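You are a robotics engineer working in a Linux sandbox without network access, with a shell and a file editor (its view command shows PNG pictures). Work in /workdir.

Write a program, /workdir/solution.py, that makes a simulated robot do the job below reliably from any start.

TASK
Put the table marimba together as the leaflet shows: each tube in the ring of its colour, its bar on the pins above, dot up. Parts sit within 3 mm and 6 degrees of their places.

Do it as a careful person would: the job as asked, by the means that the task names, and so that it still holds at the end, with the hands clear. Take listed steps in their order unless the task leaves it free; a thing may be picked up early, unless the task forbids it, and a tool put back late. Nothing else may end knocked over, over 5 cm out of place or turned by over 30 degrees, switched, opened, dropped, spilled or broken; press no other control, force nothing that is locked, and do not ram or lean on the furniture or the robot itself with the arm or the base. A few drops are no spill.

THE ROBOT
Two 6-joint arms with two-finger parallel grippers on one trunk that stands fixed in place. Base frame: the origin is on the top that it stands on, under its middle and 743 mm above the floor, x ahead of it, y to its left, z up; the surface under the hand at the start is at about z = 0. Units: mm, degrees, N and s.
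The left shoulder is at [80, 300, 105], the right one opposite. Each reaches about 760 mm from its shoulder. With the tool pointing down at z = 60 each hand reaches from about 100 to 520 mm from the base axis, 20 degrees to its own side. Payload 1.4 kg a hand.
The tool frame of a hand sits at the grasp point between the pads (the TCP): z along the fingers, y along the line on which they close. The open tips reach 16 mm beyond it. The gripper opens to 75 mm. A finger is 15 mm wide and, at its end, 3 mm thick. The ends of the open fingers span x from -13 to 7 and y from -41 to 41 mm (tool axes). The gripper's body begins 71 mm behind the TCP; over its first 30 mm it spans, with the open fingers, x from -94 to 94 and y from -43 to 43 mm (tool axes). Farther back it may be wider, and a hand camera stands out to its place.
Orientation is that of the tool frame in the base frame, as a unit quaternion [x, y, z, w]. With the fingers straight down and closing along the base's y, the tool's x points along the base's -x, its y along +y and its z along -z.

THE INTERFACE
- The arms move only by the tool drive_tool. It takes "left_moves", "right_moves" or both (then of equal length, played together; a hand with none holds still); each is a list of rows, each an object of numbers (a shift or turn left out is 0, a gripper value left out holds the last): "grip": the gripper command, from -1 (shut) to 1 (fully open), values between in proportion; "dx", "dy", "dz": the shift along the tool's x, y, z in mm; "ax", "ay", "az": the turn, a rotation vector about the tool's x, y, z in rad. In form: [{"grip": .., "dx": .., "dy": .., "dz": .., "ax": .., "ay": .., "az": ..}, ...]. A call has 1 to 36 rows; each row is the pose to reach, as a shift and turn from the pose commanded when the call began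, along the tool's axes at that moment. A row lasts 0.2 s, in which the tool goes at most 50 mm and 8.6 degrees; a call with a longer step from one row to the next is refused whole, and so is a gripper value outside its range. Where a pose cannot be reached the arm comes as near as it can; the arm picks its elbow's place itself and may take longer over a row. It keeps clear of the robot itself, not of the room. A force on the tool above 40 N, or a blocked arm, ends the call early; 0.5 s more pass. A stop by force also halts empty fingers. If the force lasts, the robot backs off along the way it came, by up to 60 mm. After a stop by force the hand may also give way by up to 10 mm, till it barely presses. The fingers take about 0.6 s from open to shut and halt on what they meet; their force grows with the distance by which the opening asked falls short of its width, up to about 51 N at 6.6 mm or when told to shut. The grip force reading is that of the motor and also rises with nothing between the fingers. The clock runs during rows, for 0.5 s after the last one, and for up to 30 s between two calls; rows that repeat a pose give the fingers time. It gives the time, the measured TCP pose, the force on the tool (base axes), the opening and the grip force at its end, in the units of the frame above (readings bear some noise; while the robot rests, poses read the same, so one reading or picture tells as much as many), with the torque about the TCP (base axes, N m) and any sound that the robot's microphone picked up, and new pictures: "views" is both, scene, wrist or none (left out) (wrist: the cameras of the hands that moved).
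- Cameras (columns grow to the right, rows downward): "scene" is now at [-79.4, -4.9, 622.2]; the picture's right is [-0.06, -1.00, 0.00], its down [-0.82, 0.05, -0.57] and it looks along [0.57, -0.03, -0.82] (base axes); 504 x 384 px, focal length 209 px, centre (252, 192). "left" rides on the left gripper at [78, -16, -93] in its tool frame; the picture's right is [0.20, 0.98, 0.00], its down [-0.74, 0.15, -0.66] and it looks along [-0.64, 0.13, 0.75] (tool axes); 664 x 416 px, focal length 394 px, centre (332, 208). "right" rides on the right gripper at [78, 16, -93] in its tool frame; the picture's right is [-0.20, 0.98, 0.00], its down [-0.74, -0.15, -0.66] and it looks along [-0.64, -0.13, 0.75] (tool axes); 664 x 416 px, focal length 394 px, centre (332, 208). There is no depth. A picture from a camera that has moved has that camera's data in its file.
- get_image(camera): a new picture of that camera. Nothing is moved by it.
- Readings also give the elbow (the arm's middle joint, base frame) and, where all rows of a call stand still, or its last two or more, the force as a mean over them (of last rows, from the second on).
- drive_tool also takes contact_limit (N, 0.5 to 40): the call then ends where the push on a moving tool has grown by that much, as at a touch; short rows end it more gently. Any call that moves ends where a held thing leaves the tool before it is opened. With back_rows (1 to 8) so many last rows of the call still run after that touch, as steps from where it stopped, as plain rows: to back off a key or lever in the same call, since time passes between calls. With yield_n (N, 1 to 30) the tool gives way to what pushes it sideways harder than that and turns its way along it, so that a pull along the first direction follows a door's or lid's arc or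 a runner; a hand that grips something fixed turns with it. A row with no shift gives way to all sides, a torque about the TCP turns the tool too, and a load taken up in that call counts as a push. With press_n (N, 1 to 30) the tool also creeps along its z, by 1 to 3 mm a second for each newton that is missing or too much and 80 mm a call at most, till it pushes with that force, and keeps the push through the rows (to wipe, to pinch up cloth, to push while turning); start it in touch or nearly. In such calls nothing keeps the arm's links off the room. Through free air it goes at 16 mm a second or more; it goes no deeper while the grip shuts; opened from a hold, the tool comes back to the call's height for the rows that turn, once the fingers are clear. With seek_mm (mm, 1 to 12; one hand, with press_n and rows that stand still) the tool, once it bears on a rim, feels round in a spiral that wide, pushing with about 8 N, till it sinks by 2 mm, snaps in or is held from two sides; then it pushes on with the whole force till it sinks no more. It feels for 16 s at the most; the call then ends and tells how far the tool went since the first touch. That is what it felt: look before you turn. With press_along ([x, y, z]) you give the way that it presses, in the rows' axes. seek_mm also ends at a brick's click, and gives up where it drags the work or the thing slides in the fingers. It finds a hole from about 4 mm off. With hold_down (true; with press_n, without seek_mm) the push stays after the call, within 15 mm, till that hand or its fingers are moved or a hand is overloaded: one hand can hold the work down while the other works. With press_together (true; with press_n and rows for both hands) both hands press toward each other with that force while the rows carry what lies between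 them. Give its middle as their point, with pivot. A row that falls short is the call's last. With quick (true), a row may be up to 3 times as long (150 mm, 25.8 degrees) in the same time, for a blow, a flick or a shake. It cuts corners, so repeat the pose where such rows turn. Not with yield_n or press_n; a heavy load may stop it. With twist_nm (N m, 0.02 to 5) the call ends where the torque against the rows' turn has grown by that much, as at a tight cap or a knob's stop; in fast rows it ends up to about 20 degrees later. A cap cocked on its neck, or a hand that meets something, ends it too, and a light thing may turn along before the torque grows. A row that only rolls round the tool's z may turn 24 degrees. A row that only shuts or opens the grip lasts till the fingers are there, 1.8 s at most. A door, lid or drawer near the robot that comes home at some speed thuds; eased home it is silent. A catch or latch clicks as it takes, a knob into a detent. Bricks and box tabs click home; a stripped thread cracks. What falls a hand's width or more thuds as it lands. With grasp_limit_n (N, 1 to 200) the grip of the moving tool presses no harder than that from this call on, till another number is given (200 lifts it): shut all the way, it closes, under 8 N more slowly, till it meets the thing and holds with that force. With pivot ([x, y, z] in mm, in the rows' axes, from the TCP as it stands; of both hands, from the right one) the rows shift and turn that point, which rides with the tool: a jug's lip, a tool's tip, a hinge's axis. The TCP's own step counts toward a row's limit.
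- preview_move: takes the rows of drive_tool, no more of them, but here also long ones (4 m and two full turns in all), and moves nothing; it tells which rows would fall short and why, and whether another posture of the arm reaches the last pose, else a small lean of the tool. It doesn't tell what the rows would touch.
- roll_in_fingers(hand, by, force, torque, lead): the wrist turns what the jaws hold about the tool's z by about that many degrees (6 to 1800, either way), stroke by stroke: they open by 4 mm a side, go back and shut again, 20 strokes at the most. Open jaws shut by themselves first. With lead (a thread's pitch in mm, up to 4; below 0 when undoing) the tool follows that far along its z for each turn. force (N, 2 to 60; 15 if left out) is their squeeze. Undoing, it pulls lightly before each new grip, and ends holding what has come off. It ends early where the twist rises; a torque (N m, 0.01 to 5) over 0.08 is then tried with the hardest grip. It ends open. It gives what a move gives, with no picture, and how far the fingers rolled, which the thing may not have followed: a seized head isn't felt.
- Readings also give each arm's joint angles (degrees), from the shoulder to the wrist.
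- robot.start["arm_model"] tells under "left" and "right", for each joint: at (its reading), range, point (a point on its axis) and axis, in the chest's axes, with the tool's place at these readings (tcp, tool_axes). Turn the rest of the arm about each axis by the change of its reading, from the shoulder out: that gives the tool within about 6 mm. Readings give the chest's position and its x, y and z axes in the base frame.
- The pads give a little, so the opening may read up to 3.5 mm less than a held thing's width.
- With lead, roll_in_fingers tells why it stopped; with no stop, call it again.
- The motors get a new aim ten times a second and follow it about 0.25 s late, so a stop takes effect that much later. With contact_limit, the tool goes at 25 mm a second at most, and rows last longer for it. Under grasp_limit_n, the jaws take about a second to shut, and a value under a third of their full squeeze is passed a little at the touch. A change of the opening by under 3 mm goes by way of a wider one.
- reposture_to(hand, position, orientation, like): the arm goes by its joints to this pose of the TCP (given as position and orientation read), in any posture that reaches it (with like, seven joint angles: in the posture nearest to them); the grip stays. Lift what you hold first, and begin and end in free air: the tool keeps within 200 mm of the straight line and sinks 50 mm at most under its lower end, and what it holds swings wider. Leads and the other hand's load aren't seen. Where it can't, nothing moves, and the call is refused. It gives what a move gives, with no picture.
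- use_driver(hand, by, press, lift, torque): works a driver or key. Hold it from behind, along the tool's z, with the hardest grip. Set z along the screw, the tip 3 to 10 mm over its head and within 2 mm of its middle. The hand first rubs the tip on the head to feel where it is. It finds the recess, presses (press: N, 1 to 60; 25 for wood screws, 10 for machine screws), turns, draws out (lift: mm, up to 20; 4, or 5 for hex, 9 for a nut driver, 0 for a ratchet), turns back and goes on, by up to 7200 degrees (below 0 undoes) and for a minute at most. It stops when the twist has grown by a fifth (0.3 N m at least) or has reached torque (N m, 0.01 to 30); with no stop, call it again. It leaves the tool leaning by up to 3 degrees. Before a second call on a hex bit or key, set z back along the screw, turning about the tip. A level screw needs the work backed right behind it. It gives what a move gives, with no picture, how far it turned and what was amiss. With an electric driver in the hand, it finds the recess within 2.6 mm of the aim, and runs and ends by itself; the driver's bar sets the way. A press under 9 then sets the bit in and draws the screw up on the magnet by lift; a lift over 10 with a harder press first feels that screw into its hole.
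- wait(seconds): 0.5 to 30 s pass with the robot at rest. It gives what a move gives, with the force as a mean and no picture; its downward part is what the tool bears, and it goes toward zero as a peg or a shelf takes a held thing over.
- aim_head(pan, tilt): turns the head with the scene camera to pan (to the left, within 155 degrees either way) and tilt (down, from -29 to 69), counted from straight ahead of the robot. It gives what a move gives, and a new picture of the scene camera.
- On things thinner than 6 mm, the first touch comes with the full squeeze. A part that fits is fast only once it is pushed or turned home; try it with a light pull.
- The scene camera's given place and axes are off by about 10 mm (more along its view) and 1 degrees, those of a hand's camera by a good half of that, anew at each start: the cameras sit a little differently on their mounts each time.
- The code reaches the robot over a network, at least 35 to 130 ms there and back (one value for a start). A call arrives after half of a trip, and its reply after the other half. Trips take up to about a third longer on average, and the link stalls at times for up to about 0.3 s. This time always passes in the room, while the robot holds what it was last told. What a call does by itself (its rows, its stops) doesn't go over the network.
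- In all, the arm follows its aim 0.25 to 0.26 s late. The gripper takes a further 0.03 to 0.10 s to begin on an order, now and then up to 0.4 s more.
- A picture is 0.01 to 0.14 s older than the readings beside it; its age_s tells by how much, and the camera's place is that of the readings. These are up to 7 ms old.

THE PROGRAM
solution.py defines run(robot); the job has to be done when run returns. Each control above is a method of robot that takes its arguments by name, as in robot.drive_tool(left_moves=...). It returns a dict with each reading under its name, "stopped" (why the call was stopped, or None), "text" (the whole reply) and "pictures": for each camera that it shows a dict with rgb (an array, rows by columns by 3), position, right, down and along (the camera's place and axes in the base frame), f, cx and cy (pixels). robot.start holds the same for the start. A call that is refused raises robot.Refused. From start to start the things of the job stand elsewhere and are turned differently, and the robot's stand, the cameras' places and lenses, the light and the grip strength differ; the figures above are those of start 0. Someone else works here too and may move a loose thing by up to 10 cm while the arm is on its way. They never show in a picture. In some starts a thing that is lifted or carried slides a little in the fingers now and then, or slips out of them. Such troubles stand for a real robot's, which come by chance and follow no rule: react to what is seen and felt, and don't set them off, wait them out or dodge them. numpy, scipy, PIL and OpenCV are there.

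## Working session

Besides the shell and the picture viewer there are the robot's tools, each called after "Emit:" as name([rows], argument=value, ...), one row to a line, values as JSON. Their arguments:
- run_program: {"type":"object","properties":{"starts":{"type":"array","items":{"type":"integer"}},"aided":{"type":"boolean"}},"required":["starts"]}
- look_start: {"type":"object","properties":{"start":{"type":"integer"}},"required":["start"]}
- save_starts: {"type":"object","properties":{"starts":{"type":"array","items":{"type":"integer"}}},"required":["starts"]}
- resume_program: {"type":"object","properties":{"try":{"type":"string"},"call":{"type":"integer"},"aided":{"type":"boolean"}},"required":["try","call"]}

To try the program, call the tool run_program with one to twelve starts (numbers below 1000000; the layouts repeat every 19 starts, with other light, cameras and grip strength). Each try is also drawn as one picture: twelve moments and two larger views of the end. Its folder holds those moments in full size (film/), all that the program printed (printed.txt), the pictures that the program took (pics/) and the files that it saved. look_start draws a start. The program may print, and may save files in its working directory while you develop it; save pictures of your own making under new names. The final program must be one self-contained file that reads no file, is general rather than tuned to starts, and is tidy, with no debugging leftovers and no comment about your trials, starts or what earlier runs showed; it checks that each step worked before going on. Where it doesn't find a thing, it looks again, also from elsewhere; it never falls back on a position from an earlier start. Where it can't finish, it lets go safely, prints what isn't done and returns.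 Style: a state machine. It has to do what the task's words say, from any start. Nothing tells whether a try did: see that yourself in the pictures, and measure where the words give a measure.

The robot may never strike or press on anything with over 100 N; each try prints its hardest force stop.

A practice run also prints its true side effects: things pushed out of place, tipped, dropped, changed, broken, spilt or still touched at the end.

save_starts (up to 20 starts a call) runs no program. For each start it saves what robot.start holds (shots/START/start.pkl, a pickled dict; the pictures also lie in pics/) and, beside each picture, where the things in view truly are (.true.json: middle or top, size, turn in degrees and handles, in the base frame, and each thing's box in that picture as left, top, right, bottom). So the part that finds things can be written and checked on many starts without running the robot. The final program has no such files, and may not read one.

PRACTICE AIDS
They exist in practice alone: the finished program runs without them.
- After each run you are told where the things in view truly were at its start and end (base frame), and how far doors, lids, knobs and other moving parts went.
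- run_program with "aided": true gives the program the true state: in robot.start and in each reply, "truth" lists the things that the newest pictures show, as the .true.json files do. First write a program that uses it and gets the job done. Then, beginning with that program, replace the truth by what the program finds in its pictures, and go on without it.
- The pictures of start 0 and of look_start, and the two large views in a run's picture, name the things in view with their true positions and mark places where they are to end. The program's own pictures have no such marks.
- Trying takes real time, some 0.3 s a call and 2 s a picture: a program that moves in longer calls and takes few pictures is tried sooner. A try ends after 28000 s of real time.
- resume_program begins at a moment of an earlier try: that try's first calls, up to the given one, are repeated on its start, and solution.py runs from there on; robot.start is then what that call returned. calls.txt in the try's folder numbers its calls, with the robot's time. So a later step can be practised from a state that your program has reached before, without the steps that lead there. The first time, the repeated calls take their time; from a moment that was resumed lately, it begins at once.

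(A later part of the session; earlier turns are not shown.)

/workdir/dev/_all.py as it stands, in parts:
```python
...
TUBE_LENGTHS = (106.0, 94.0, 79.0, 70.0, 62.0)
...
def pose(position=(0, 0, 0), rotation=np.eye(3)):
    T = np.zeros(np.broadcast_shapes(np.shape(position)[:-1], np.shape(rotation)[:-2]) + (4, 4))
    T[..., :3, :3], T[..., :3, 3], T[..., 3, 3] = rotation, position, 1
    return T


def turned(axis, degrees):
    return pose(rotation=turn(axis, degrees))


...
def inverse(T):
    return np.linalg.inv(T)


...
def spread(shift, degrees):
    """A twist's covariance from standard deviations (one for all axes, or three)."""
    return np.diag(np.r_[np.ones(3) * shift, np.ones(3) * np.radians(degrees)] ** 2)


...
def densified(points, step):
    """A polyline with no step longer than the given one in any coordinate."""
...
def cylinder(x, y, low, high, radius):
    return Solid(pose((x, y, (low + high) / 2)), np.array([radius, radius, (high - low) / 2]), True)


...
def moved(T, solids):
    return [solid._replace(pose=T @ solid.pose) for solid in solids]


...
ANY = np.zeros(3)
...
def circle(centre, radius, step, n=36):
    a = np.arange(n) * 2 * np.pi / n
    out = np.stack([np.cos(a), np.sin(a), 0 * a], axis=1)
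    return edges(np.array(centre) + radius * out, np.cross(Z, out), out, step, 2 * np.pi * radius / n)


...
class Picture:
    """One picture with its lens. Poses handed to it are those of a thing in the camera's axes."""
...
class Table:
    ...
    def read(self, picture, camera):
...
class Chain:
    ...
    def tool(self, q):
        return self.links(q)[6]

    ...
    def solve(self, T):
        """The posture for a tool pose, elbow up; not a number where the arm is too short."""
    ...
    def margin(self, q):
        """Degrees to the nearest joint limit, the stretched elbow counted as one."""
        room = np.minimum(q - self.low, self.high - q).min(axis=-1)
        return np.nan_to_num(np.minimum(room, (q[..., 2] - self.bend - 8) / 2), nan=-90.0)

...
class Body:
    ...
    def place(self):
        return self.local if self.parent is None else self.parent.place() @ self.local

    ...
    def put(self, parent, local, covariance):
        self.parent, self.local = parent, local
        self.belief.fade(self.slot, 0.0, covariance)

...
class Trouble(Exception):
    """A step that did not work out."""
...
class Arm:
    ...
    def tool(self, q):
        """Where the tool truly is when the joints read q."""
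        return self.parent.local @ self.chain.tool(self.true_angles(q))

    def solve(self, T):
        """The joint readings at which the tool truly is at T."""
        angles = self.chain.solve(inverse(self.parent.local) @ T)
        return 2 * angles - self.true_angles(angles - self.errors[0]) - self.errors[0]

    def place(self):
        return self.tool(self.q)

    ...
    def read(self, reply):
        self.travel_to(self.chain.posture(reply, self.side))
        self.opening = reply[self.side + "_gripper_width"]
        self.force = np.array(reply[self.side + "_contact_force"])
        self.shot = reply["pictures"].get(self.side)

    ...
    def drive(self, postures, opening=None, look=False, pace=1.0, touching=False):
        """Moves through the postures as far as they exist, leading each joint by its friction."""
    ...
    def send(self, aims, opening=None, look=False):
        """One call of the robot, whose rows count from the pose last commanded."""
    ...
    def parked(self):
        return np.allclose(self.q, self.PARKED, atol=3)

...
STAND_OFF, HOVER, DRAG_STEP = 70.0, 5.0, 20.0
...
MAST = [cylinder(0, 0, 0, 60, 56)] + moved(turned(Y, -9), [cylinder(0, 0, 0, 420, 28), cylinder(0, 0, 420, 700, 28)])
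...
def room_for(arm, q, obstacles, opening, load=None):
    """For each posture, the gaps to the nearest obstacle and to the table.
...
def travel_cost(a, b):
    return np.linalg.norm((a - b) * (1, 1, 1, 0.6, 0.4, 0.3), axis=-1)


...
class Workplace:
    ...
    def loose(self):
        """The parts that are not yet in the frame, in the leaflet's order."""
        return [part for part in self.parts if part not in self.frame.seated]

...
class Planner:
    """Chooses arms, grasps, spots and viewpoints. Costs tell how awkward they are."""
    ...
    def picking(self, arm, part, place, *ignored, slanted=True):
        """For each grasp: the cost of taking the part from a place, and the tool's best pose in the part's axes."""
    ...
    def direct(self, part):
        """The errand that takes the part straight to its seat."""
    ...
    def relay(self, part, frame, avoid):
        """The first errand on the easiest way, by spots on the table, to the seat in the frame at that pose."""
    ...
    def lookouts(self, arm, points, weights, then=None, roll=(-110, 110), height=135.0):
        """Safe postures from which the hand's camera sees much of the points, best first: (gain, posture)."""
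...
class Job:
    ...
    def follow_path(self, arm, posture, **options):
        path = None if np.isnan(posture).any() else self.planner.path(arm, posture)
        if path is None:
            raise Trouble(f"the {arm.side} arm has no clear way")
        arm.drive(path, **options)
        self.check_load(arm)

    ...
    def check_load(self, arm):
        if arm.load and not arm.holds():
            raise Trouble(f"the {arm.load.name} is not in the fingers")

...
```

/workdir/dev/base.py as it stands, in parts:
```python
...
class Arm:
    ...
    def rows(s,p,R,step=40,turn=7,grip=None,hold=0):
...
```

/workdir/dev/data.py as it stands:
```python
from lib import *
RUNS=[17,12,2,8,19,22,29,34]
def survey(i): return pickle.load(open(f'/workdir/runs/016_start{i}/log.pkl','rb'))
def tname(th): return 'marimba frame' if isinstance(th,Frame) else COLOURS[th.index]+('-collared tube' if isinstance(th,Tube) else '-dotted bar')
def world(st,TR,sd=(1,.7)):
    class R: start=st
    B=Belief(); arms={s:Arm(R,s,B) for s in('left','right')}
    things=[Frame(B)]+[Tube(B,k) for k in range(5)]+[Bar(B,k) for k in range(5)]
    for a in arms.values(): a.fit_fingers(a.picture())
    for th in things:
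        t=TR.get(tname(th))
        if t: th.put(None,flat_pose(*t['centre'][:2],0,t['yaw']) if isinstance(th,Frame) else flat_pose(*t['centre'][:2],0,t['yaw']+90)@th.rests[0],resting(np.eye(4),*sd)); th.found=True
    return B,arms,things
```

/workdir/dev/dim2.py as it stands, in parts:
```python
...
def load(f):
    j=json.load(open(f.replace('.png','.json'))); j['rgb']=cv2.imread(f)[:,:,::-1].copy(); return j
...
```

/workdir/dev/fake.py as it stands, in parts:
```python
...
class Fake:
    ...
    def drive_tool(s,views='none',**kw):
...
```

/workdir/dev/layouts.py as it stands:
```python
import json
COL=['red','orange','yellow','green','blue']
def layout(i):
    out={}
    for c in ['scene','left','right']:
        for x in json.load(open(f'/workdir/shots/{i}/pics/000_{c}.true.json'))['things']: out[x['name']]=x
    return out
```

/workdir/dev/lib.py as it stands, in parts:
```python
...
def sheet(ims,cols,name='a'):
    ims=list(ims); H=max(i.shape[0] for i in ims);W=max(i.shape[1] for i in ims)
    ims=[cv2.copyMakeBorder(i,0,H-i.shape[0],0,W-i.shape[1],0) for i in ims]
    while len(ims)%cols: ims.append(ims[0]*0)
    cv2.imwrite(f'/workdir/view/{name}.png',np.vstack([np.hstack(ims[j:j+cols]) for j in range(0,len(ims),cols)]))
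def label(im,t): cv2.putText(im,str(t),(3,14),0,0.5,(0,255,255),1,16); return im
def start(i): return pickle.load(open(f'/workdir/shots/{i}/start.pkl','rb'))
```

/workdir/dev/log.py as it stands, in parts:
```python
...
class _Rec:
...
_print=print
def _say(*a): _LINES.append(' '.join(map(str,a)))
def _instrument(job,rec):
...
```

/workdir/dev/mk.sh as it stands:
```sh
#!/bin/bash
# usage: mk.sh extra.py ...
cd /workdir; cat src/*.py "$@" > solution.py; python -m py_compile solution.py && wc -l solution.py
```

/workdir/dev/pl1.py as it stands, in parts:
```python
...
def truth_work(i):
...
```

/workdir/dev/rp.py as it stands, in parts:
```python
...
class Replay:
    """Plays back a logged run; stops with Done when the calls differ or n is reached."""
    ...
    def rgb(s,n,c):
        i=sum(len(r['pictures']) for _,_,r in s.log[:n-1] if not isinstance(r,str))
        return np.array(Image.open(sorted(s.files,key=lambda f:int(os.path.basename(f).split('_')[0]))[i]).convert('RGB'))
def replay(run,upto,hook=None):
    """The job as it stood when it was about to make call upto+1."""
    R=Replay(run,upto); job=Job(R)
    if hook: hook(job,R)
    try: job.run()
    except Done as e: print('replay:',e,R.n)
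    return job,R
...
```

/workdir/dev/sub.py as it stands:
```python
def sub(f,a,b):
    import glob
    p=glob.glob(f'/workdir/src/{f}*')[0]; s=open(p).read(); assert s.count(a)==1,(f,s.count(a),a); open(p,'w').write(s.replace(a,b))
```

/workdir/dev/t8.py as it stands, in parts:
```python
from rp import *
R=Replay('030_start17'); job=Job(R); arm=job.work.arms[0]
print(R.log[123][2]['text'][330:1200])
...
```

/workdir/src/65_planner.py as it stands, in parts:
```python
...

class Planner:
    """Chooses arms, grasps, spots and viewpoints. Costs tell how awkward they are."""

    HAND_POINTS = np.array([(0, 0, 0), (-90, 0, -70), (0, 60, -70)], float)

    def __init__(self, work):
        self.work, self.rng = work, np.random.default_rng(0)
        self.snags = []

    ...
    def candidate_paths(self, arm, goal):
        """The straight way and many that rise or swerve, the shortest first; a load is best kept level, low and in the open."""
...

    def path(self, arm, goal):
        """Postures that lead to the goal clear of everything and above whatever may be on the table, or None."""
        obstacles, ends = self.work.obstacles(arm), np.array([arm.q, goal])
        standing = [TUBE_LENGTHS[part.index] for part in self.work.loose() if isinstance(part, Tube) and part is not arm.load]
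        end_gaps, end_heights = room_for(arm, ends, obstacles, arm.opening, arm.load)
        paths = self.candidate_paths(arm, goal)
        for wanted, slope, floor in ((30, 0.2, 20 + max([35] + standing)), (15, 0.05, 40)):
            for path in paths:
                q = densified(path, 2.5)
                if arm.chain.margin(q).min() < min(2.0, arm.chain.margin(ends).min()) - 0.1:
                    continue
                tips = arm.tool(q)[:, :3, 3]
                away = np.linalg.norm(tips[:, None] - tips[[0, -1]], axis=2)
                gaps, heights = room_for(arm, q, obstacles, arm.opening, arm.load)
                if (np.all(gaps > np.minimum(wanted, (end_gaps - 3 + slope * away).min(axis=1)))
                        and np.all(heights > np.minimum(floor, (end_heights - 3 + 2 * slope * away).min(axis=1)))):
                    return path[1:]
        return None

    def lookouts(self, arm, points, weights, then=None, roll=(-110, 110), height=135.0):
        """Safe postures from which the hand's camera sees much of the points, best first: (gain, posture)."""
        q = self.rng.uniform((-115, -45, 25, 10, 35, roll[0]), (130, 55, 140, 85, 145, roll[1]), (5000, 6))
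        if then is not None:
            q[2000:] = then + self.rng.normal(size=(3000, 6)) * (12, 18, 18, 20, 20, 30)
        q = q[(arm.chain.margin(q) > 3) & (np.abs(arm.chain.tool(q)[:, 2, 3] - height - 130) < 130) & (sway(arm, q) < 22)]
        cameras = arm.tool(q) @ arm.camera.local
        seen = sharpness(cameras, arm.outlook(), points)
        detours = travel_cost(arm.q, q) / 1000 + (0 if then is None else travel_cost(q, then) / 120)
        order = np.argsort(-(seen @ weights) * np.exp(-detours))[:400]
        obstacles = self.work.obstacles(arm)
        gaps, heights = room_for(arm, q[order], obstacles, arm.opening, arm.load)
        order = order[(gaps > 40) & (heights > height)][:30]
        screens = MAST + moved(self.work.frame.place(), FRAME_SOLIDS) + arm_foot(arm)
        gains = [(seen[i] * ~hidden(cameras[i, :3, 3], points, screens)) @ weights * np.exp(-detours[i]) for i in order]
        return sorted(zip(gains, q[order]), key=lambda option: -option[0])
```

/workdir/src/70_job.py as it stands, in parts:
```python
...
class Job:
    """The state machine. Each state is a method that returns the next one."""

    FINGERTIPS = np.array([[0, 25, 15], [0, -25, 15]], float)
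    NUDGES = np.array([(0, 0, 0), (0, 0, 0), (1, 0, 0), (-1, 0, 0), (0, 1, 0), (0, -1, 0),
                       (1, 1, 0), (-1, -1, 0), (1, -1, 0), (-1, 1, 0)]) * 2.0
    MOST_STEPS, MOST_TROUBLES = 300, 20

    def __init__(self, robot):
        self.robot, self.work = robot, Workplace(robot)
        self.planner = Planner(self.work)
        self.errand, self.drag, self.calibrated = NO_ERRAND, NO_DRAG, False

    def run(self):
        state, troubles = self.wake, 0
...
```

View /workdir/view/a.png

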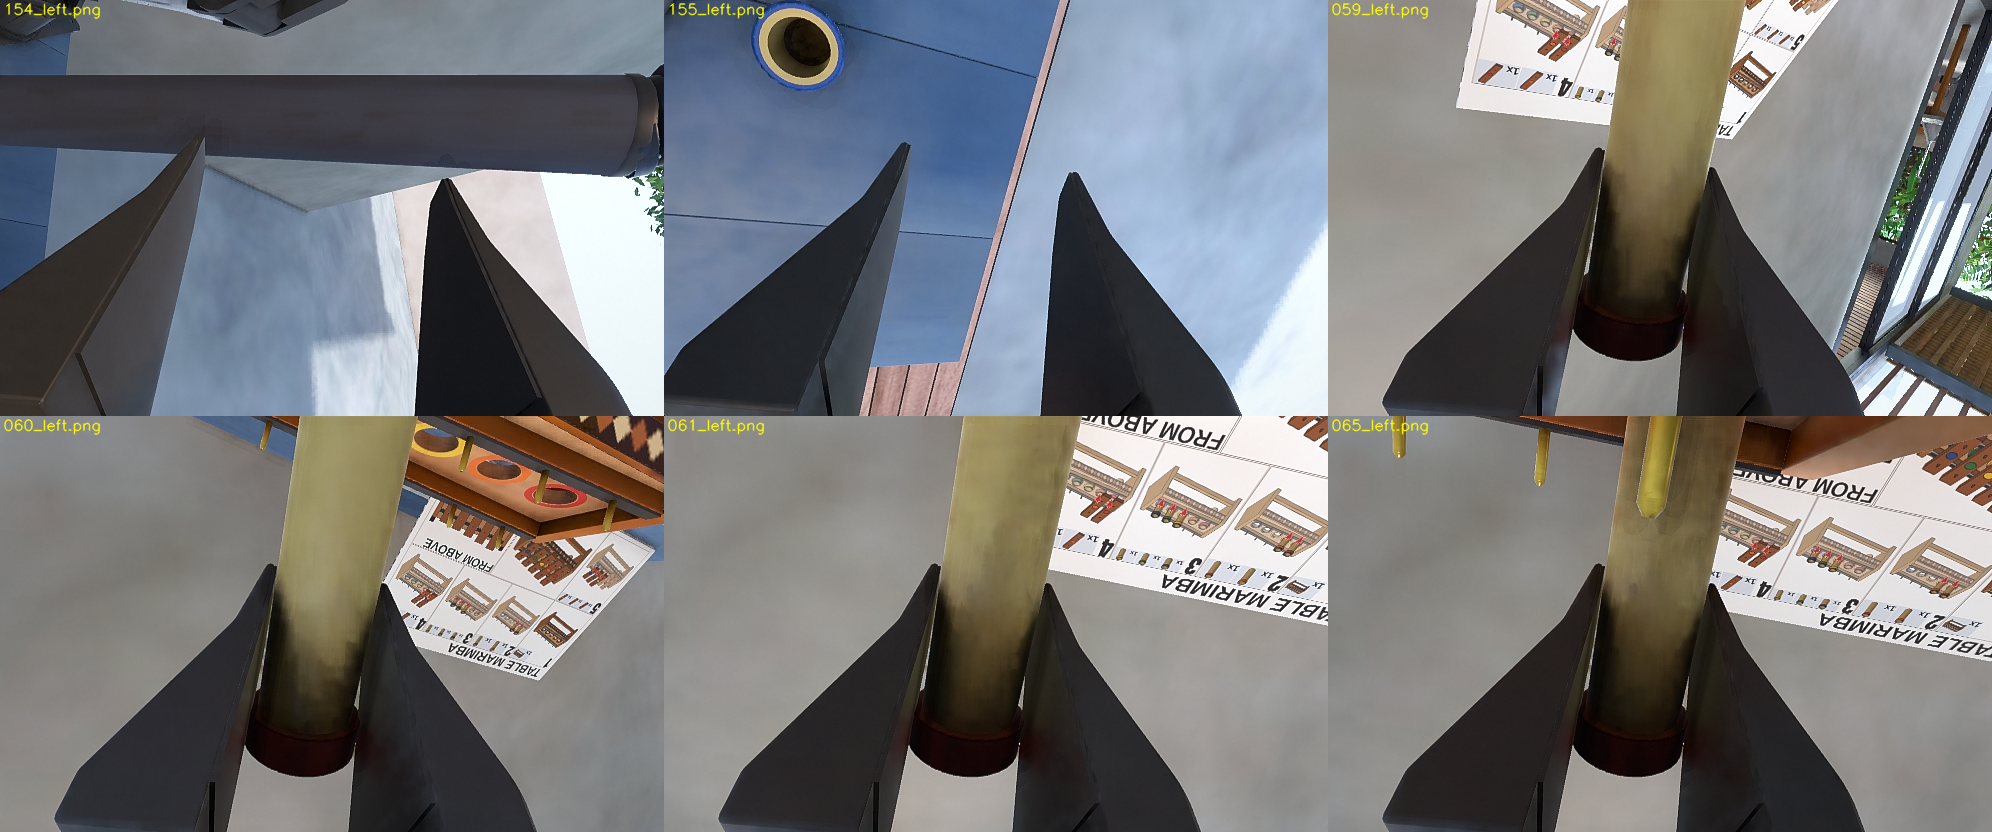

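```bash
cd /workdir/dev; cat > t12.py <<'E'
from rp import *
job,R=replay('030_start17',123); arm=job.work.arms[0]
p=Picture(arm.shot); C=arm.camera.place(); print(C[:3,3]); s=arm.shot
for u,vs in ((0,(75,146)),(300,(75,160)),(630,(75,173))):
    pts=[]
    for v in vs+(np.mean(vs),):
        d=C[:3,:3]@np.array([(u-s['cx'])/s['f'],(v-s['cy'])/s['f'],1]); pts.append(C[:3,3]-d*C[1,3]/d[1])
    print(np.array(pts).round())
E
OLD=030_start17 python t12.py | tail -11
```

```text
replay: end 123
[-91.29 145.5  506.52]
[[-57.   0. 317.]
 [-84.   0. 285.]
 [-70.   0. 302.]]
[[-105.    0.  451.]
 [-136.    0.  437.]
 [-120.    0.  444.]]
[[-141.    0.  554.]
 [-176.    0.  552.]
 [-157.    0.  553.]]
```

```bash
cd /workdir/dev; grep -n "def covered" -A22 ../src/20_fit.py; cat pl1.py; cat fake.py | head -60
```

```text
85:    def covered(self, T, hulls, border=3):
86-        """The mask of convex solids, each given by its corners."""
87-        mask = np.zeros_like(self.blind)
88-        for hull in hulls:
89-            Q = apply(T, hull)
90-            ahead, behind = Q[Q[:, 2] > 10, None], Q[Q[:, 2] <= 10]
91-            cuts = ahead + (behind - ahead) * (ahead[..., 2:] - 10) / (ahead[..., 2:] - behind[:, 2:])
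92-            if len(ahead):
93-                uv = self.project(np.vstack([ahead[:, 0], cuts.reshape(-1, 3)]))
94-                cv2.fillConvexPoly(mask, cv2.convexHull(np.round(uv).astype(np.int32)), 1)
95-        return cv2.dilate(mask, np.ones((2 * border + 1,) * 2, np.uint8))
96-
97-    def but(self, blind=None, lab=None):
98-        """A copy that is blind in more places, or has other colours."""
99-        other = copy.copy(self)
100-        other.blind = self.blind if blind is None else self.blind | blind
101-        other.lab = self.lab if lab is None else lab.astype(np.float32)
102-        other._slopes = {}
103-        return other
104-
105-    def colours(self, uv):
106-        uv = np.asarray(uv, np.float32)
107-        return cv2.remap(self.lab, uv[..., 0], uv[..., 1], cv2.INTER_CUBIC, borderMode=cv2.BORDER_REPLICATE)
from lib import *
from layouts import layout
import data
EXTRA={}
def full_layout(i):
    L={}
    for k in range(i%19,59,19): L.update(layout(k))
    for k in data.RUNS:
        if k%19==i%19: L.update(data.survey(k)[1][-1]['truth'])
    return L
def truth_work(i):
    w=Workplace(type('R',(),dict(start=start(i)))); L=full_layout(i)
    for a in w.arms: a.q=a.PARKED.copy()
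    for th in w.things:
        t=L.get(data.tname(th))
        if t: th.local=flat_pose(*t['centre'][:2],0,t['yaw']) if th is w.frame else flat_pose(*t['centre'][:2],0,t['yaw']+90)@th.rests[0]; th.found=True; w.footholds.append(th.local[:3,3])
    tin=L.get('beeswax tin lid') or dict(centre=[660,-40],yaw=-90); Wl=flat_pose(*tin['centre'][:2],0,tin['yaw']+90); t=L.get('leaflet')
    P=flat_pose(*t['centre'][:2],0,t['yaw']+90) if t else Wl@pose((-30,590,0))
    w.fences=moved(Wl@pose((160,0,0)),[box((-10,-3000,0),(500,3000,1500))])+moved(P@pose((-96,0,0))@turned(Y,20),[box((-8,-230,-10),(130,230,300))])
    tb=w.table; tb.seen[:]=True; G=apply(inverse(Wl),tb.GRID); tb.bare[:]=(G[...,0]<160)&(G[...,0]>-740)&(G[...,1]>-420)&(G[...,1]<880)&(np.hypot(G[...,0],G[...,1])>45)&~((abs(G[...,0]+20)<115)&(abs(G[...,1]+205)<40))
    return w
if __name__=='__main__':
  for i in map(int,sys.argv[1:]):
    w=truth_work(i); P=Planner(w); t=time.time(); F=w.frame.place(); rc=P.reach_cost(F); out=[f'{i}: reach {rc:.1f}']
    missing=[p for p in w.parts if not p.found]
    for p in missing: p.local=pose((2000,2000,0))
    if rc>5:
        d=P.drag(); out.append(f'DRAG {d.cost:.1f}')
        if np.isfinite(d.cost):
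            out.append(f'{d.arm.side} n{len(d.poses)-1} yaw{wrap(yaw_of(d.poses[-1])-yaw_of(F)):.0f} r{P.reach_cost(d.poses[-1]):.1f} ({time.time()-t:.0f}s)')
            for p in P.in_the_way(d.poses):
                e=P.relay(p,d.poses[-1],P.swept(d.poses)); out.append(f'[{p.name} {e.cost:.0f}]')
                if np.isfinite(e.cost): p.local=e.spot
            w.frame.local=F=d.poses[-1]
    for p in w.parts:
        if p in missing: out.append('?')
        else:
            e=P.direct(p); s=''
            if e.cost>18:
                e2=P.relay(p,F,[]); s=f'{e.cost:.0f}~{e2.cost:.0f}>'
                if e2.cost<e.cost: p.local=e2.spot; e=P.direct(p)
            out.append(s+(f'{e.arm.side[0].upper()}{e.cost:.0f}/p{angle_between(e.grasp[:3,2],-Z):.0f}' if np.isfinite(e.cost) else 'FAIL'))
        p.put(w.frame,p.seat,spread(1,1)); p.found=True; w.frame.seated.append(p)
    print(*out,f'{time.time()-t:.0f}s',flush=True)
"""kinematic stand-in for crash tests"""
from lib import *
from layouts import layout
class Fake:
    class Refused(Exception): pass
    def __init__(s,i):
        s.start=start(i); s.start['truth']=list(layout(i).values()); s.ch={k:Chain(s.start,k) for k in('left','right')}
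        s.q={k:s.ch[k].posture(s.start,k) for k in s.ch}; s.w={k:75. for k in s.ch}; s.calls=0; s.pics=0; s.rows=0
    def reply(s,cams=()):
        r=dict(s.start); r['pictures']={c:s.start['pictures'][c] for c in cams}; s.calls+=1; s.pics+=len(cams)
        for k in s.ch:
            r[k+'_joint angles']=list(np.insert(s.q[k],2,0)); r[k+'_position']=s.ch[k].tool(s.q[k])[:3,3]; r[k+'_gripper_width']=s.w[k]
        return r
    def drive_tool(s,views='none',**kw):
        cams=[]
        for k in s.ch:
            rows=kw.get(k+'_moves')
            if rows:
                assert len(rows)<=36
                r=rows[-1]; T=s.ch[k].tool(s.q[k])@pose([r['dx'],r['dy'],r['dz']],Rotation.from_rotvec([r['ax'],r['ay'],r['az']]).as_matrix())
                s.q[k]=s.ch[k].solve(T); s.rows+=len(rows)
                if 'grip' in r: s.w[k]=37.5*(r['grip']+1)
                if views=='wrist': cams.append(k)
        return s.reply(cams)
    def get_image(s,camera): return s.reply([camera])
    def aim_head(s,pan,tilt): return s.reply(['scene'])
if __name__=='__main__':
    import runpy; os.chdir('/tmp')
    for i in map(int,sys.argv[1:]):
        f=Fake(i); t=time.time(); runpy.run_path('/workdir/solution.py')['run'](f); print(i,f.calls,f.pics,f.rows,round(time.time()-t,1))
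```

```bash
cd /workdir/dev; cat > ed.py <<'E'
from sub import sub
sub('55','''MAST = [cylinder(0, 0, 0, 60, 56)] + moved(turned(Y, -9), [cylinder(0, 0, 0, 420, 28), cylinder(0, 0, 420, 700, 28)])
''','''MAST = [cylinder(0, 0, 0, 70, 58)] + moved(pose(30 * X) @ turned(Y, -19), [cylinder(0, 0, 0, 620, 27)])
HEAD = [cylinder(-165, 0, 570, 720, 110)]
''')
sub('60','return MAST + self.fences + arm_solids','return MAST + HEAD + self.fences + arm_solids')
sub('60','robot = MAST[:-1] + [','robot = MAST + [')
sub('65','''        """The straight way and many that rise or swerve, the shortest first; a load is best kept level, low and in the open."""
''','''        """The straight way and many that rise, swerve or fold the arm, the shortest first.

        A load is best kept level, low and in the open.
        """
''')
sub('65','''        vias = np.stack([vias[:, 0], vias.mean(axis=1), vias[:, 1]], axis=1) + sizes * swerves
''','''        vias = np.stack([vias[:, 0], vias.mean(axis=1), vias[:, 1]], axis=1)
        folds = self.rng.uniform((-70, 70, 50), (-30, 110, 85), (n, 1, 3))
        vias[2::3, :, 1:4] += (self.rng.uniform(0.7, 1, (n, 3, 1)) * (folds - vias[..., 1:4]))[2::3]
        vias += sizes * swerves
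''')
sub('70','''    def follow_path(self, arm, posture, **options):
        path = None if np.isnan(posture).any() else self.planner.path(arm, posture)
        if path is None:
            raise Trouble(f"the {arm.side} arm has no clear way")
        arm.drive(path, **options)
        self.check_load(arm)

    def park(self, *arms):
        for arm in arms:
            if not arm.parked():
                self.follow_path(arm, arm.PARKED)
''','''    def try_travel(self, arm, posture, **options):
        """Takes the arm to a posture if there is a clear way, and tells whether there was."""
        path = self.planner.path(arm, posture) if np.isfinite(posture).all() else None
        if path is not None:
            arm.ways.append(path)
            arm.drive(path[1:], **options)
            self.check_load(arm)
        return path is not None

    def park(self, *arms):
        """Folds the arms up; one that is hemmed in first goes back the way it came."""
        for arm in arms:
            while not arm.parked() and not self.try_travel(arm, arm.PARKED):
                if not arm.ways:
                    raise Trouble(f"the {arm.side} arm has no way back")
                arm.retrace()
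            arm.ways.clear()
''')
sub('70','''        self.follow_path(arm, posture, **options)
''','''        if not self.try_travel(arm, posture, **options):
            raise Trouble(f"the {arm.side} arm has no clear way")
''')
sub('70','''            path = self.planner.path(arm, posture)
            if path is not None:
                arm.drive(path, opening=None if arm.load else 75, look=True)
                self.check_load(arm)
                return''','''            if self.try_travel(arm, posture, opening=None if arm.load else 75, look=True):
                return''')
sub('65','return path[1:]','return path')
sub('50','self.aim, self.load = self.q.copy(), None','self.aim, self.load, self.ways = self.q.copy(), None, []')
sub('50','''    def line_to(self, T''','''    def retrace(self):
        """Goes back along the last of its ways."""
        way = densified(self.ways.pop(), 2.5)
        self.drive(way[np.abs(way - self.q).max(axis=1).argmin()::-1])

    def line_to(self, T''')
E
python ed.py; grep -n "follow_path\|\.path(" ../src/*.py; cat > t13.py <<'E'
from pl1 import *
w=truth_work(17); P=Planner(w)
for p in w.parts[:4]: p.put(w.frame,p.seat,spread(1,1)); w.frame.seated.append(p)
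part=w.parts[4]
for arm in w.arms:
    c,ap=P.picking(arm,part,part.place()); g=c.argmin(); print(arm.side,c.min(),np.isfinite(c).sum())
    if not np.isfinite(c.min()): continue
    q=arm.solve(part.place()@ap[g]@pose(-STAND_OFF*Z)); print(q)
    pts=part.place()[:3,3]+np.r_[[0*Z],circle(0*Z,70,ANY,8).points]
    L=P.lookouts(arm,pts,np.r_[8,np.ones(8)],q); print([(round(a,1),b.round()) for a,b in L[:3]])
    for a,b in [(arm.PARKED,L[0][1]),(L[0][1],q),(arm.PARKED,q),(q,arm.PARKED)]*2:
        arm.q=a.copy(); t=time.time(); p=P.path(arm,b); print(None if p is None else travel_cost(p[1:],p[:-1]).sum().round(),round(time.time()-t,1),end=' | ')
    print(); arm.q=arm.PARKED.copy()
e=P.direct(part); print(e.cost,e.arm and e.arm.side); e=P.relay(part,w.frame.place(),[]); print(e.cost,e.arm and e.arm.side)
E
python t13.py
```

```text
../src/70_job.py:42:        path = self.planner.path(arm, posture) if np.isfinite(posture).all() else None
left 4.578264467833098 8
[139.29  28.55  88.16  71.81 129.23 -76.67]
[(np.float64(8.7), array([ 143.,   23.,   80.,   80.,  128., -110.])), (np.float64(7.6), array([ 143.,   19.,   78.,   77.,  121., -107.])), (np.float64(6.9), array([151.,  27.,  74.,  73., 142., -84.]))]
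None 18.0 | 15.0 0.0 | None 15.9 | None 13.4 | None 14.0 | 15.0 0.0 | None 14.2 | None 13.5 | 
right 0.41110380724027257 29
[133.76  14.74  91.61  80.48  97.32 -46.8 ]
[(np.float64(7.9), array([147.,   4.,  91.,  81., 108.,   6.])), (np.float64(7.7), array([151.,  -6., 100.,  76., 117., -27.])), (np.float64(6.0), array([160.,  -5.,  94.,  85.,  91.,  -9.]))]
210.0 2.7 | 24.0 0.0 | 269.0 12.5 | 247.0 11.7 | 204.0 2.0 | 24.0 0.0 | 228.0 11.5 | 261.0 11.2 | 
9.243816328492764 right
4.615510968847377 right
```

```bash
cd /workdir/dev; cat > ed.py <<'E'
from sub import sub
sub('65','''        """The straight way and many that rise, swerve or fold the arm, the shortest first.

        A load is best kept level, low and in the open.
        """
''','''        """The straight way and many that rise or swerve, the shortest first.

        A load is best kept level, low and in the open.
        """
''')
sub('65','''        vias = np.stack([vias[:, 0], vias.mean(axis=1), vias[:, 1]], axis=1)
        folds = self.rng.uniform((-70, 70, 50), (-30, 110, 85), (n, 1, 3))
        vias[2::3, :, 1:4] += (self.rng.uniform(0.7, 1, (n, 3, 1)) * (folds - vias[..., 1:4]))[2::3]
        vias += sizes * swerves
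''','''        vias = np.stack([vias[:, 0], vias.mean(axis=1), vias[:, 1]], axis=1) + sizes * swerves
''')
s=open('/workdir/src/65_planner.py').read()
a=s.index('    def path(self, arm, goal):'); b=s.index('    def lookouts(')
s=s[:a]+'''    def winding_path(self, arm, goal, clear):
        """A way found by growing a tree of clear steps from either end, or None."""
        trees, corners_ = ([[arm.q]], [[goal]]), np.array([arm.q, goal, arm.PARKED])
        low = np.maximum(corners_.min(axis=0) - (20, 40, 30, 30, 20, 30), arm.chain.low)
        high = np.minimum(corners_.max(axis=0) + (20, 10, 30, 10, 20, 30), arm.chain.high)

        def nearest(tree, q):
            return tree[travel_cost(np.array([way[-1] for way in tree]), q).argmin()]

        for n in range(3000):
            target = self.rng.uniform(low, high)
            way = nearest(trees[n % 2], target)
            step = way[-1] + (target - way[-1]) * min(1, self.rng.uniform(5, 35) / travel_cost(way[-1], target))
            if clear([way[-1], step]):
                trees[n % 2].append(way + [step])
                other = nearest(trees[1 - n % 2], step)
                if clear([step, other[-1]]):
                    path = np.array(way + [step] + other[::-1])
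                    return shortened(path[::-1] if n % 2 else path, clear)
        return None

    def path(self, arm, goal):
        """Postures that lead to the goal clear of everything and above whatever may be on the table, or None."""
        obstacles, ends = self.work.obstacles(arm), np.array([arm.q, goal])
        standing = [TUBE_LENGTHS[part.index] for part in self.work.loose() if isinstance(part, Tube) and part is not arm.load]
        end_gaps, end_heights = room_for(arm, ends, obstacles, arm.opening, arm.load)
        end_tips = arm.tool(ends)[:, :3, 3]

        def clear(path, wanted=15, slope=0.05, floor=40):
            q = densified(path, 2.5)
            if arm.chain.margin(q).min() < min(2.0, arm.chain.margin(ends).min()) - 0.1:
                return False
            away = np.linalg.norm(arm.tool(q)[:, None, :3, 3] - end_tips, axis=2)
            gaps, heights = room_for(arm, q, obstacles, arm.opening, arm.load)
            return (np.all(gaps > np.minimum(wanted, (end_gaps - 3 + slope * away).min(axis=1)))
                    and np.all(heights > np.minimum(floor, (end_heights - 3 + 2 * slope * away).min(axis=1))))

        paths = self.candidate_paths(arm, goal)
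        for demands in ((30, 0.2, 20 + max([35] + standing)), ()):
            for path in paths:
                if clear(path, *demands):
                    return path
        return self.winding_path(arm, goal, clear)

'''+s[b:]
s=s.replace('corners_','bounds')
s=s.replace('''class Planner:''','''def shortened(path, clear):
    """The path without the postures that can be skipped."""
    kept = [0]
    while kept[-1] < len(path) - 1:
        skips = (n for n in range(len(path) - 1, kept[-1] + 1, -1) if clear(path[[kept[-1], n]]))
        kept.append(next(skips, kept[-1] + 1))
    return path[kept]


class Planner:''')
open('/workdir/src/65_planner.py','w').write(s)
E
python ed.py; python t13.py
```

```text
left 4.578264467833098 8
[139.29  28.55  88.16  71.81 129.23 -76.67]
[(np.float64(8.7), array([ 143.,   23.,   80.,   80.,  128., -110.])), (np.float64(7.6), array([ 143.,   19.,   78.,   77.,  121., -107.])), (np.float64(6.9), array([151.,  27.,  74.,  73., 142., -84.]))]
286.0 17.9 | 15.0 0.0 | 256.0 18.1 | 261.0 21.2 | 253.0 25.1 | 15.0 0.0 | 273.0 19.8 | 264.0 26.9 | 
right 0.41110380724027257 29
[133.76  14.74  91.61  80.48  97.32 -46.8 ]
[(np.float64(7.7), array([148.,  -6., 100.,  82.,  95., -27.])), (np.float64(7.5), array([161.,   3., 101.,  80., 123., -45.])), (np.float64(6.0), array([ 92., -27., 117.,  82.,  59.,  12.]))]
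201.0 4.6 | 27.0 0.0 | 214.0 21.7 | 264.0 10.4 | 199.0 4.5 | 27.0 0.0 | 219.0 20.7 | 221.0 13.3 | 
9.243816328492764 right
4.615510968847377 right
```

```bash
cd /workdir/dev; cat > e12.py <<'E'

def run(robot):
    rec=_Rec(robot); job=Job(rec); _instrument(job,rec); w=job.work; rng=np.random.default_rng(int(abs(robot.start['left_position'][0])*1000)+1)
    todo={p:rng.uniform(0.15,1.0) for p in w.parts if rng.random()<0.45}
    for arm in w.arms:
        def mk(arm,send):
            def s2(aims,opening=None,look=False):
                if arm.load in todo and len(aims)>10 and opening is None:
                    k=int(todo.pop(arm.load)*len(aims)); aims=aims[:k+4]; rows=[]
                    for i,step in enumerate(inverse(arm.chain.tool(arm.aim))@arm.chain.tool(np.array(aims))):
                        rows.append(dict(zip(("dx","dy","dz","ax","ay","az"),np.r_[step[:3,3],Rotation.from_matrix(step[:3,:3]).as_rotvec()].tolist())))
                        if i>=min(k,len(aims)-1): rows[-1]['grip']=0.1
                    r=rec.drive_tool(**{arm.side+'_moves':rows}); arm.read(r); arm.aim=np.array(aims[-1]) if not r['stopped'] else arm.q.copy()
                    send([arm.aim]*5,41); send([arm.aim]*5,0)
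                    raise Trouble('FORCED '+arm.load.name)
                return send(aims,opening,look)
            return s2
        arm.send=mk(arm,arm.send)
    try: job.run()
    except Exception:
        _say(_tb.format_exc()); _print(_tb.format_exc()[-900:])
    finally:
        open('trace.txt','w').write('\n'.join(_LINES)+'\n'); _pk.dump((robot.start,rec.log),open('log.pkl','wb'))
E
cd ..; sed -i 's/MOST_STEPS, MOST_TROUBLES = 300, 20/MOST_STEPS, MOST_TROUBLES = 300, 16/' src/70_job.py; dev/mk.sh dev/log.py dev/e12.py
```

```text
2398 solution.py
```

Emit:
run_program(starts=[17,14,2,7], aided=true)

```text
start 17: the program ran to its end; ended at 775 s after 216 calls; force stops 0; side effects: none; picture: runs/032_start17/film.png
truly, at the start (base frame, mm): marimba frame middle [391.0, 192.0, 81.0], turned -127.0 degrees; red-collared tube middle [728.0, 461.0, 53.0], turned 108.0 degrees; red-dotted bar middle [117.0, 120.0, 8.0], turned 55.0 degrees; orange-collared tube middle [121.0, -121.0, 47.0], turned -32.0 degrees; orange-dotted bar middle [528.0, 370.0, 8.0], turned -129.0 degrees; yellow-collared tube middle [534.0, 508.0, 40.0], turned -49.0 degrees; yellow-dotted bar middle [315.0, -115.0, 8.0], turned 179.0 degrees; green-collared tube middle [342.0, 411.0, 35.0], turned 74.0 degrees; green-dotted bar middle [233.0, 322.0, 8.0], turned -40.0 degrees; blue-collared tube middle [-91.0, -60.0, 31.0], turned 111.0 degrees; blue-dotted bar middle [428.0, 563.0, 8.0], turned 2.0 degrees; beeswax tin lid middle [438.0, -212.0, 27.0], turned -135.0 degrees; beeswax tin middle [438.0, -212.0, 15.0], turned -135.0 degrees; marimba mallet middle [297.0, -326.0, 11.0], turned -131.0 degrees; marimba mallet middle [262.0, -361.0, 11.0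], turned -140.0 degrees
truly, at the end (base frame, mm): marimba frame middle [391.0, 192.0, 81.0], turned -127.0 degrees; red-collared tube middle [460.0, 280.0, 85.0], turned -134.0 degrees; red-dotted bar middle [117.0, 120.0, 8.0], turned 55.0 degrees; orange-collared tube middle [421.0, 274.0, 143.0], turned -35.0 degrees; orange-dotted bar middle [528.0, 370.0, 8.0], turned -129.0 degrees; yellow-collared tube middle [534.0, 508.0, 40.0], turned -49.0 degrees; yellow-dotted bar middle [315.0, -115.0, 8.0], turned 179.0 degrees; green-collared tube middle [342.0, 411.0, 35.0], turned 74.0 degrees; green-dotted bar middle [233.0, 322.0, 8.0], turned -40.0 degrees; blue-collared tube middle [-91.0, -60.0, 31.0], turned 111.0 degrees; blue-dotted bar middle [428.0, 563.0, 8.0], turned 2.0 degrees; marimba mallet middle [262.0, -361.0, 11.0], turned -140.0 degrees; marimba mallet middle [297.0, -326.0, 11.0], turned -131.0 degrees; beeswax tin lid middle [438.0, -212.0, 27.0], turned -135.0 degrees; beeswax tin middle [438.0, -212.0, 15.0], turned -135.0 degrees
[42 208s] seat: FORCED red tube
[50 234s] choose: no hand can take the red tube to its place
[130 443s] seat: FORCED orange tube
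[138 468s] choose: no hand can take the orange tube to its place
[144 492s] choose: no hand can take the orange tube to its place
[150 514s] choose: no hand can take the orange tube to its place
[156 538s] choose: no hand can take the orange tube to its place
[162 564s] choose: no hand can take the orange tube to its place
[168 586s] choose: no hand can take the orange tube to its place
[174 609s] choose: no hand can take the orange tube to its place
[180 633s] choose: no hand can take the orange tube to its place
[186 657s] choose: no hand can take the orange tube to its place
[192 678s] choose: no hand can take the orange tube to its place
[198 700s] choose: no hand can take the orange tube to its place
[204 725s] choose: no hand can take the orange tube to its place
[210 748s] choose: no hand can take the orange tube to its place
[216 775s] choose: no hand can take the orange tube to its place
[216 775s] Not in place: orange tube, yellow tube, green tube, blue tube, red bar, orange bar, yellow bar, green bar, blue bar

start 14: the program ran to its end; ended at 3278 s after 793 calls; force stops 0; side effects: none; picture: runs/032_start14/film.png
truly, at the start (base frame, mm): marimba frame middle [450.0, -81.0, 81.0], turned 176.0 degrees; red-dotted bar middle [247.0, -302.0, 8.0], turned 102.0 degrees; orange-collared tube middle [413.0, -404.0, 47.0], turned -155.0 degrees; orange-dotted bar middle [154.0, 173.0, 8.0], turned 17.0 degrees; yellow-collared tube middle [359.0, 458.0, 40.0], turned -138.0 degrees; yellow-dotted bar middle [171.0, -121.0, 8.0], turned -148.0 degrees; green-collared tube middle [192.0, 307.0, 35.0], turned -160.0 degrees; green-dotted bar middle [519.0, -250.0, 8.0], turned 107.0 degrees; blue-dotted bar middle [321.0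, 324.0, 8.0], turned 95.0 degrees; leaflet middle [576.0, 350.0, 133.0], turned -92.0 degrees; beeswax tin lid middle [660.0, -240.0, 27.0], turned -90.0 degrees; beeswax tin middle [660.0, -240.0, 15.0], turned -90.0 degrees; marimba mallet middle [640.0, -420.0, 11.0], turned -86.0 degrees; marimba mallet middle [640.0, -470.0, 11.0], turned -95.0 degrees
truly, at the end (base frame, mm): marimba frame middle [293.0, -53.0, 81.0], turned 168.0 degrees; red-dotted bar middle [402.0, -76.0, 149.0], turned 168.0 degrees; orange-dotted bar middle [347.0, -65.0, 149.0], turned -12.0 degrees; yellow-collared tube middle [292.0, -53.0, 99.0], turned 129.0 degrees; yellow-dotted bar middle [294.0, -52.0, 149.0], turned 168.0 degrees; green-collared tube middle [238.0, -42.0, 103.0], turned -134.0 degrees; green-dotted bar middle [489.0, -192.0, 8.0], turned -48.0 degrees; blue-collared tube middle [182.0, -30.0, 107.0], turned -25.0 degrees; blue-dotted bar middle [321.0, 324.0, 8.0], turned 95.0 degrees; leaflet middle [576.0, 350.0, 133.0], turned -92.0 degrees
[53 329s] search: not found: yellow bar
[73 403s] set_down: FORCED yellow bar
[105 506s] seat: the left arm was stopped: stopped in row 16 (left hand): DROP
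slid red tube 3mm 0deg True
[212 756s] seat: FORCED green tube
[237 819s] set_down: the green tube is not where it was
[272 915s] seat: the left arm was stopped: stopped in row 17 (left hand): DROP
[349 1105s] seat: FORCED blue tube
[425 1300s] fetch: the fingers do not get around the orange bar
slid orange bar 4mm 1deg True
[490 1452s] seat: FORCED green bar
[533 1691s] search: not found: green bar
[570 1907s] search: not found: green bar
[608 2135s] search: not found: green bar
[643 2344s] search: not found: green bar
[681 2566s] search: not found: green bar
[718 2785s] search: not found: green bar
[751 3001s] search: not found: green bar
[791 3266s] search: not found: green bar
[793 3278s] Not in place: green bar, blue bar

start 2: the program ran to its end; ended at 666 s after 194 calls; force stops 0; side effects: none; picture: runs/032_start2/film.png
truly, at the start (base frame, mm): marimba frame middle [336.0, -14.0, 81.0], turned -89.0 degrees; red-collared tube middle [205.0, 0.0, 53.0], turned -118.0 degrees; red-dotted bar middle [117.0, -102.0, 8.0], turned -20.0 degrees; orange-collared tube middle [252.0, -574.0, 47.0], turned -155.0 degrees; orange-dotted bar middle [393.0, 202.0, 8.0], turned 94.0 degrees; yellow-collared tube middle [367.0, 266.0, 40.0], turned 55.0 degrees; yellow-dotted bar middle [344.0, -408.0, 8.0], turned 14.0 degrees; green-collared tube middle [196.0, 261.0, 35.0], turned 130.0 degrees; green-dotted bar middle [482.0, -271.0, 8.0], turned -131.0 degrees; blue-dotted bar middle [323.0, 469.0, 8.0], turned 50.0 degrees; leaflet middle [632.0, 389.0, 133.0], turned -90.0 degrees; beeswax tin lid middle [660.0, -240.0, 27.0], turned -90.0 degrees; beeswax tin middle [660.0, -240.0, 15.0], turned -90.0 degrees; marimba mallet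 middle [640.0, -420.0, 11.0], turned -86.0 degrees; marimba mallet middle [640.0, -470.0, 11.0], turned -95.0 degrees
truly, at the end (base frame, mm): marimba frame middle [336.0, -14.0, 81.0], turned -89.0 degrees; red-collared tube middle [133.0, 319.0, 16.0], turned 28.0 degrees; red-dotted bar middle [117.0, -102.0, 8.0], turned -20.0 degrees; orange-collared tube middle [252.0, -574.0, 47.0], turned -155.0 degrees; orange-dotted bar middle [393.0, 202.0, 8.0], turned 94.0 degrees; yellow-collared tube middle [367.0, 266.0, 40.0], turned 54.0 degrees; yellow-dotted bar middle [344.0, -408.0, 8.0], turned 14.0 degrees; green-collared tube middle [196.0, 261.0, 35.0], turned 130.0 degrees; green-dotted bar middle [482.0, -271.0, 8.0], turned -131.0 degrees; blue-collared tube middle [256.0, -439.0, 31.0], turned 123.0 degrees; blue-dotted bar middle [323.0, 470.0, 8.0], turned 50.0 degrees; leaflet middle [632.0, 389.0, 133.0], turned -90.0 degrees
[42 207s] seat: FORCED red tube
[58 297s] choose: no hand can take the red tube to its place
[72 336s] fetch: the fingers do not get around the red tube
[81 358s] fetch: the fingers do not get around the red tube
[91 384s] fetch: the fingers do not get around the red tube
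[101 407s] fetch: the fingers do not get around the red tube
[110 431s] fetch: the fingers do not get around the red tube
[119 454s] fetch: the fingers do not get around the red tube
[130 481s] fetch: the fingers do not get around the red tube
[139 503s] fetch: the fingers do not get around the red tube
[148 525s] fetch: the fingers do not get around the red tube
[152 534s] choose: no hand can take the red tube to its place
[160 569s] choose: no hand can take the red tube to its place
[174 608s] fetch: the fingers do not get around the red tube
[178 618s] choose: no hand can take the red tube to its place
[190 657s] fetch: the fingers do not get around the red tube
[194 666s] choose: no hand can take the red tube to its place
[194 666s] Not in place: red tube, orange tube, yellow tube, green tube, blue tube, red bar, orange bar, yellow bar, green bar, blue bar

start 7: the program ran to its end; ended at 3750 s after 806 calls; force stops 0; side effects: none; picture: runs/032_start7/film.png
truly, at the start (base frame, mm): marimba frame middle [306.0, 0.0, 81.0], turned 104.0 degrees; red-collared tube middle [468.0, 258.0, 53.0], turned 166.0 degrees; red-dotted bar middle [498.0, -1.0, 8.0], turned -171.0 degrees; orange-dotted bar middle [302.0, 238.0, 8.0], turned -90.0 degrees; yellow-collared tube middle [482.0, 376.0, 40.0], turned -102.0 degrees; yellow-dotted bar middle [423.0, -359.0, 8.0], turned -75.0 degrees; green-dotted bar middle [77.0, -161.0, 8.0], turned 86.0 degrees; blue-collared tube middle [278.0, -257.0, 31.0], turned 34.0 degrees; blue-dotted bar middle [310.0, 353.0, 8.0], turned 80.0 degrees; leaflet middle [663.0, 294.0, 133.0], turned -86.0 degrees; beeswax tin lid middle [660.0, -240.0, 27.0], turned -90.0 degrees; beeswax tin middle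 [660.0, -240.0, 15.0], turned -90.0 degrees; marimba mallet middle [640.0, -420.0, 11.0], turned -86.0 degrees; marimba mallet middle [640.0, -470.0, 11.0], turned -95.0 degrees
truly, at the end (base frame, mm): marimba frame middle [306.0, 0.0, 81.0], turned 104.0 degrees; red-dotted bar middle [333.0, -108.0, 149.0], turned 104.0 degrees; orange-dotted bar middle [319.0, -53.0, 149.0], turned 104.0 degrees; yellow-dotted bar middle [305.0, 1.0, 149.0], turned -77.0 degrees; green-collared tube middle [293.0, 55.0, 103.0], turned -80.0 degrees; green-dotted bar middle [260.0, -333.0, 8.0], turned -94.0 degrees; blue-collared tube middle [279.0, 110.0, 107.0], turned 83.0 degrees; blue-dotted bar middle [310.0, 353.0, 8.0], turned 80.0 degrees
[61 198s] seat: FORCED orange tube
[149 432s] seat: FORCED yellow tube
slid red bar 3mm 10deg True
[310 816s] set_down: FORCED green bar
[346 1015s] search: not found: green bar
[381 1224s] search: not found: green bar
[415 1414s] search: not found: green bar
[451 1608s] search: not found: green bar
[482 1799s] search: not found: green bar
[522 2046s] search: not found: green bar
[558 2231s] search: not found: green bar
[592 2434s] search: not found: green bar
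[624 2618s] search: not found: green bar
[662 2832s] search: not found: green bar
[697 3060s] search: not found: green bar
[733 3298s] search: not found: green bar
[767 3523s] search: not found: green bar
[805 3741s] search: not found: green bar
[806 3750s] Not in place: green bar, blue bar
```

```bash
cd /workdir/dev; python - <<'E'
from lib import *
from rp import Replay
ims=[]
for run,ns in (('032_start17',(136,138,143)),('032_start2',(66,70,72)),('032_start14',(494,497,499)),('032_start7',(314,317,319))):
    R=Replay(run); 
    for n in ns:
        while isinstance(R.log[n-1][2],str) or not [c for c in R.log[n-1][2]['pictures'] if c!='scene']: n+=1
        c=list(R.log[n-1][2]['pictures'])[0]; ims.append(label(cv2.resize(R.rgb(n,c)[:,:,::-1],None,fx=.8,fy=.8,interpolation=cv2.INTER_AREA),f'{run} {n} {c}'))
sheet(ims,3)
E
```

```text
(no output)
```

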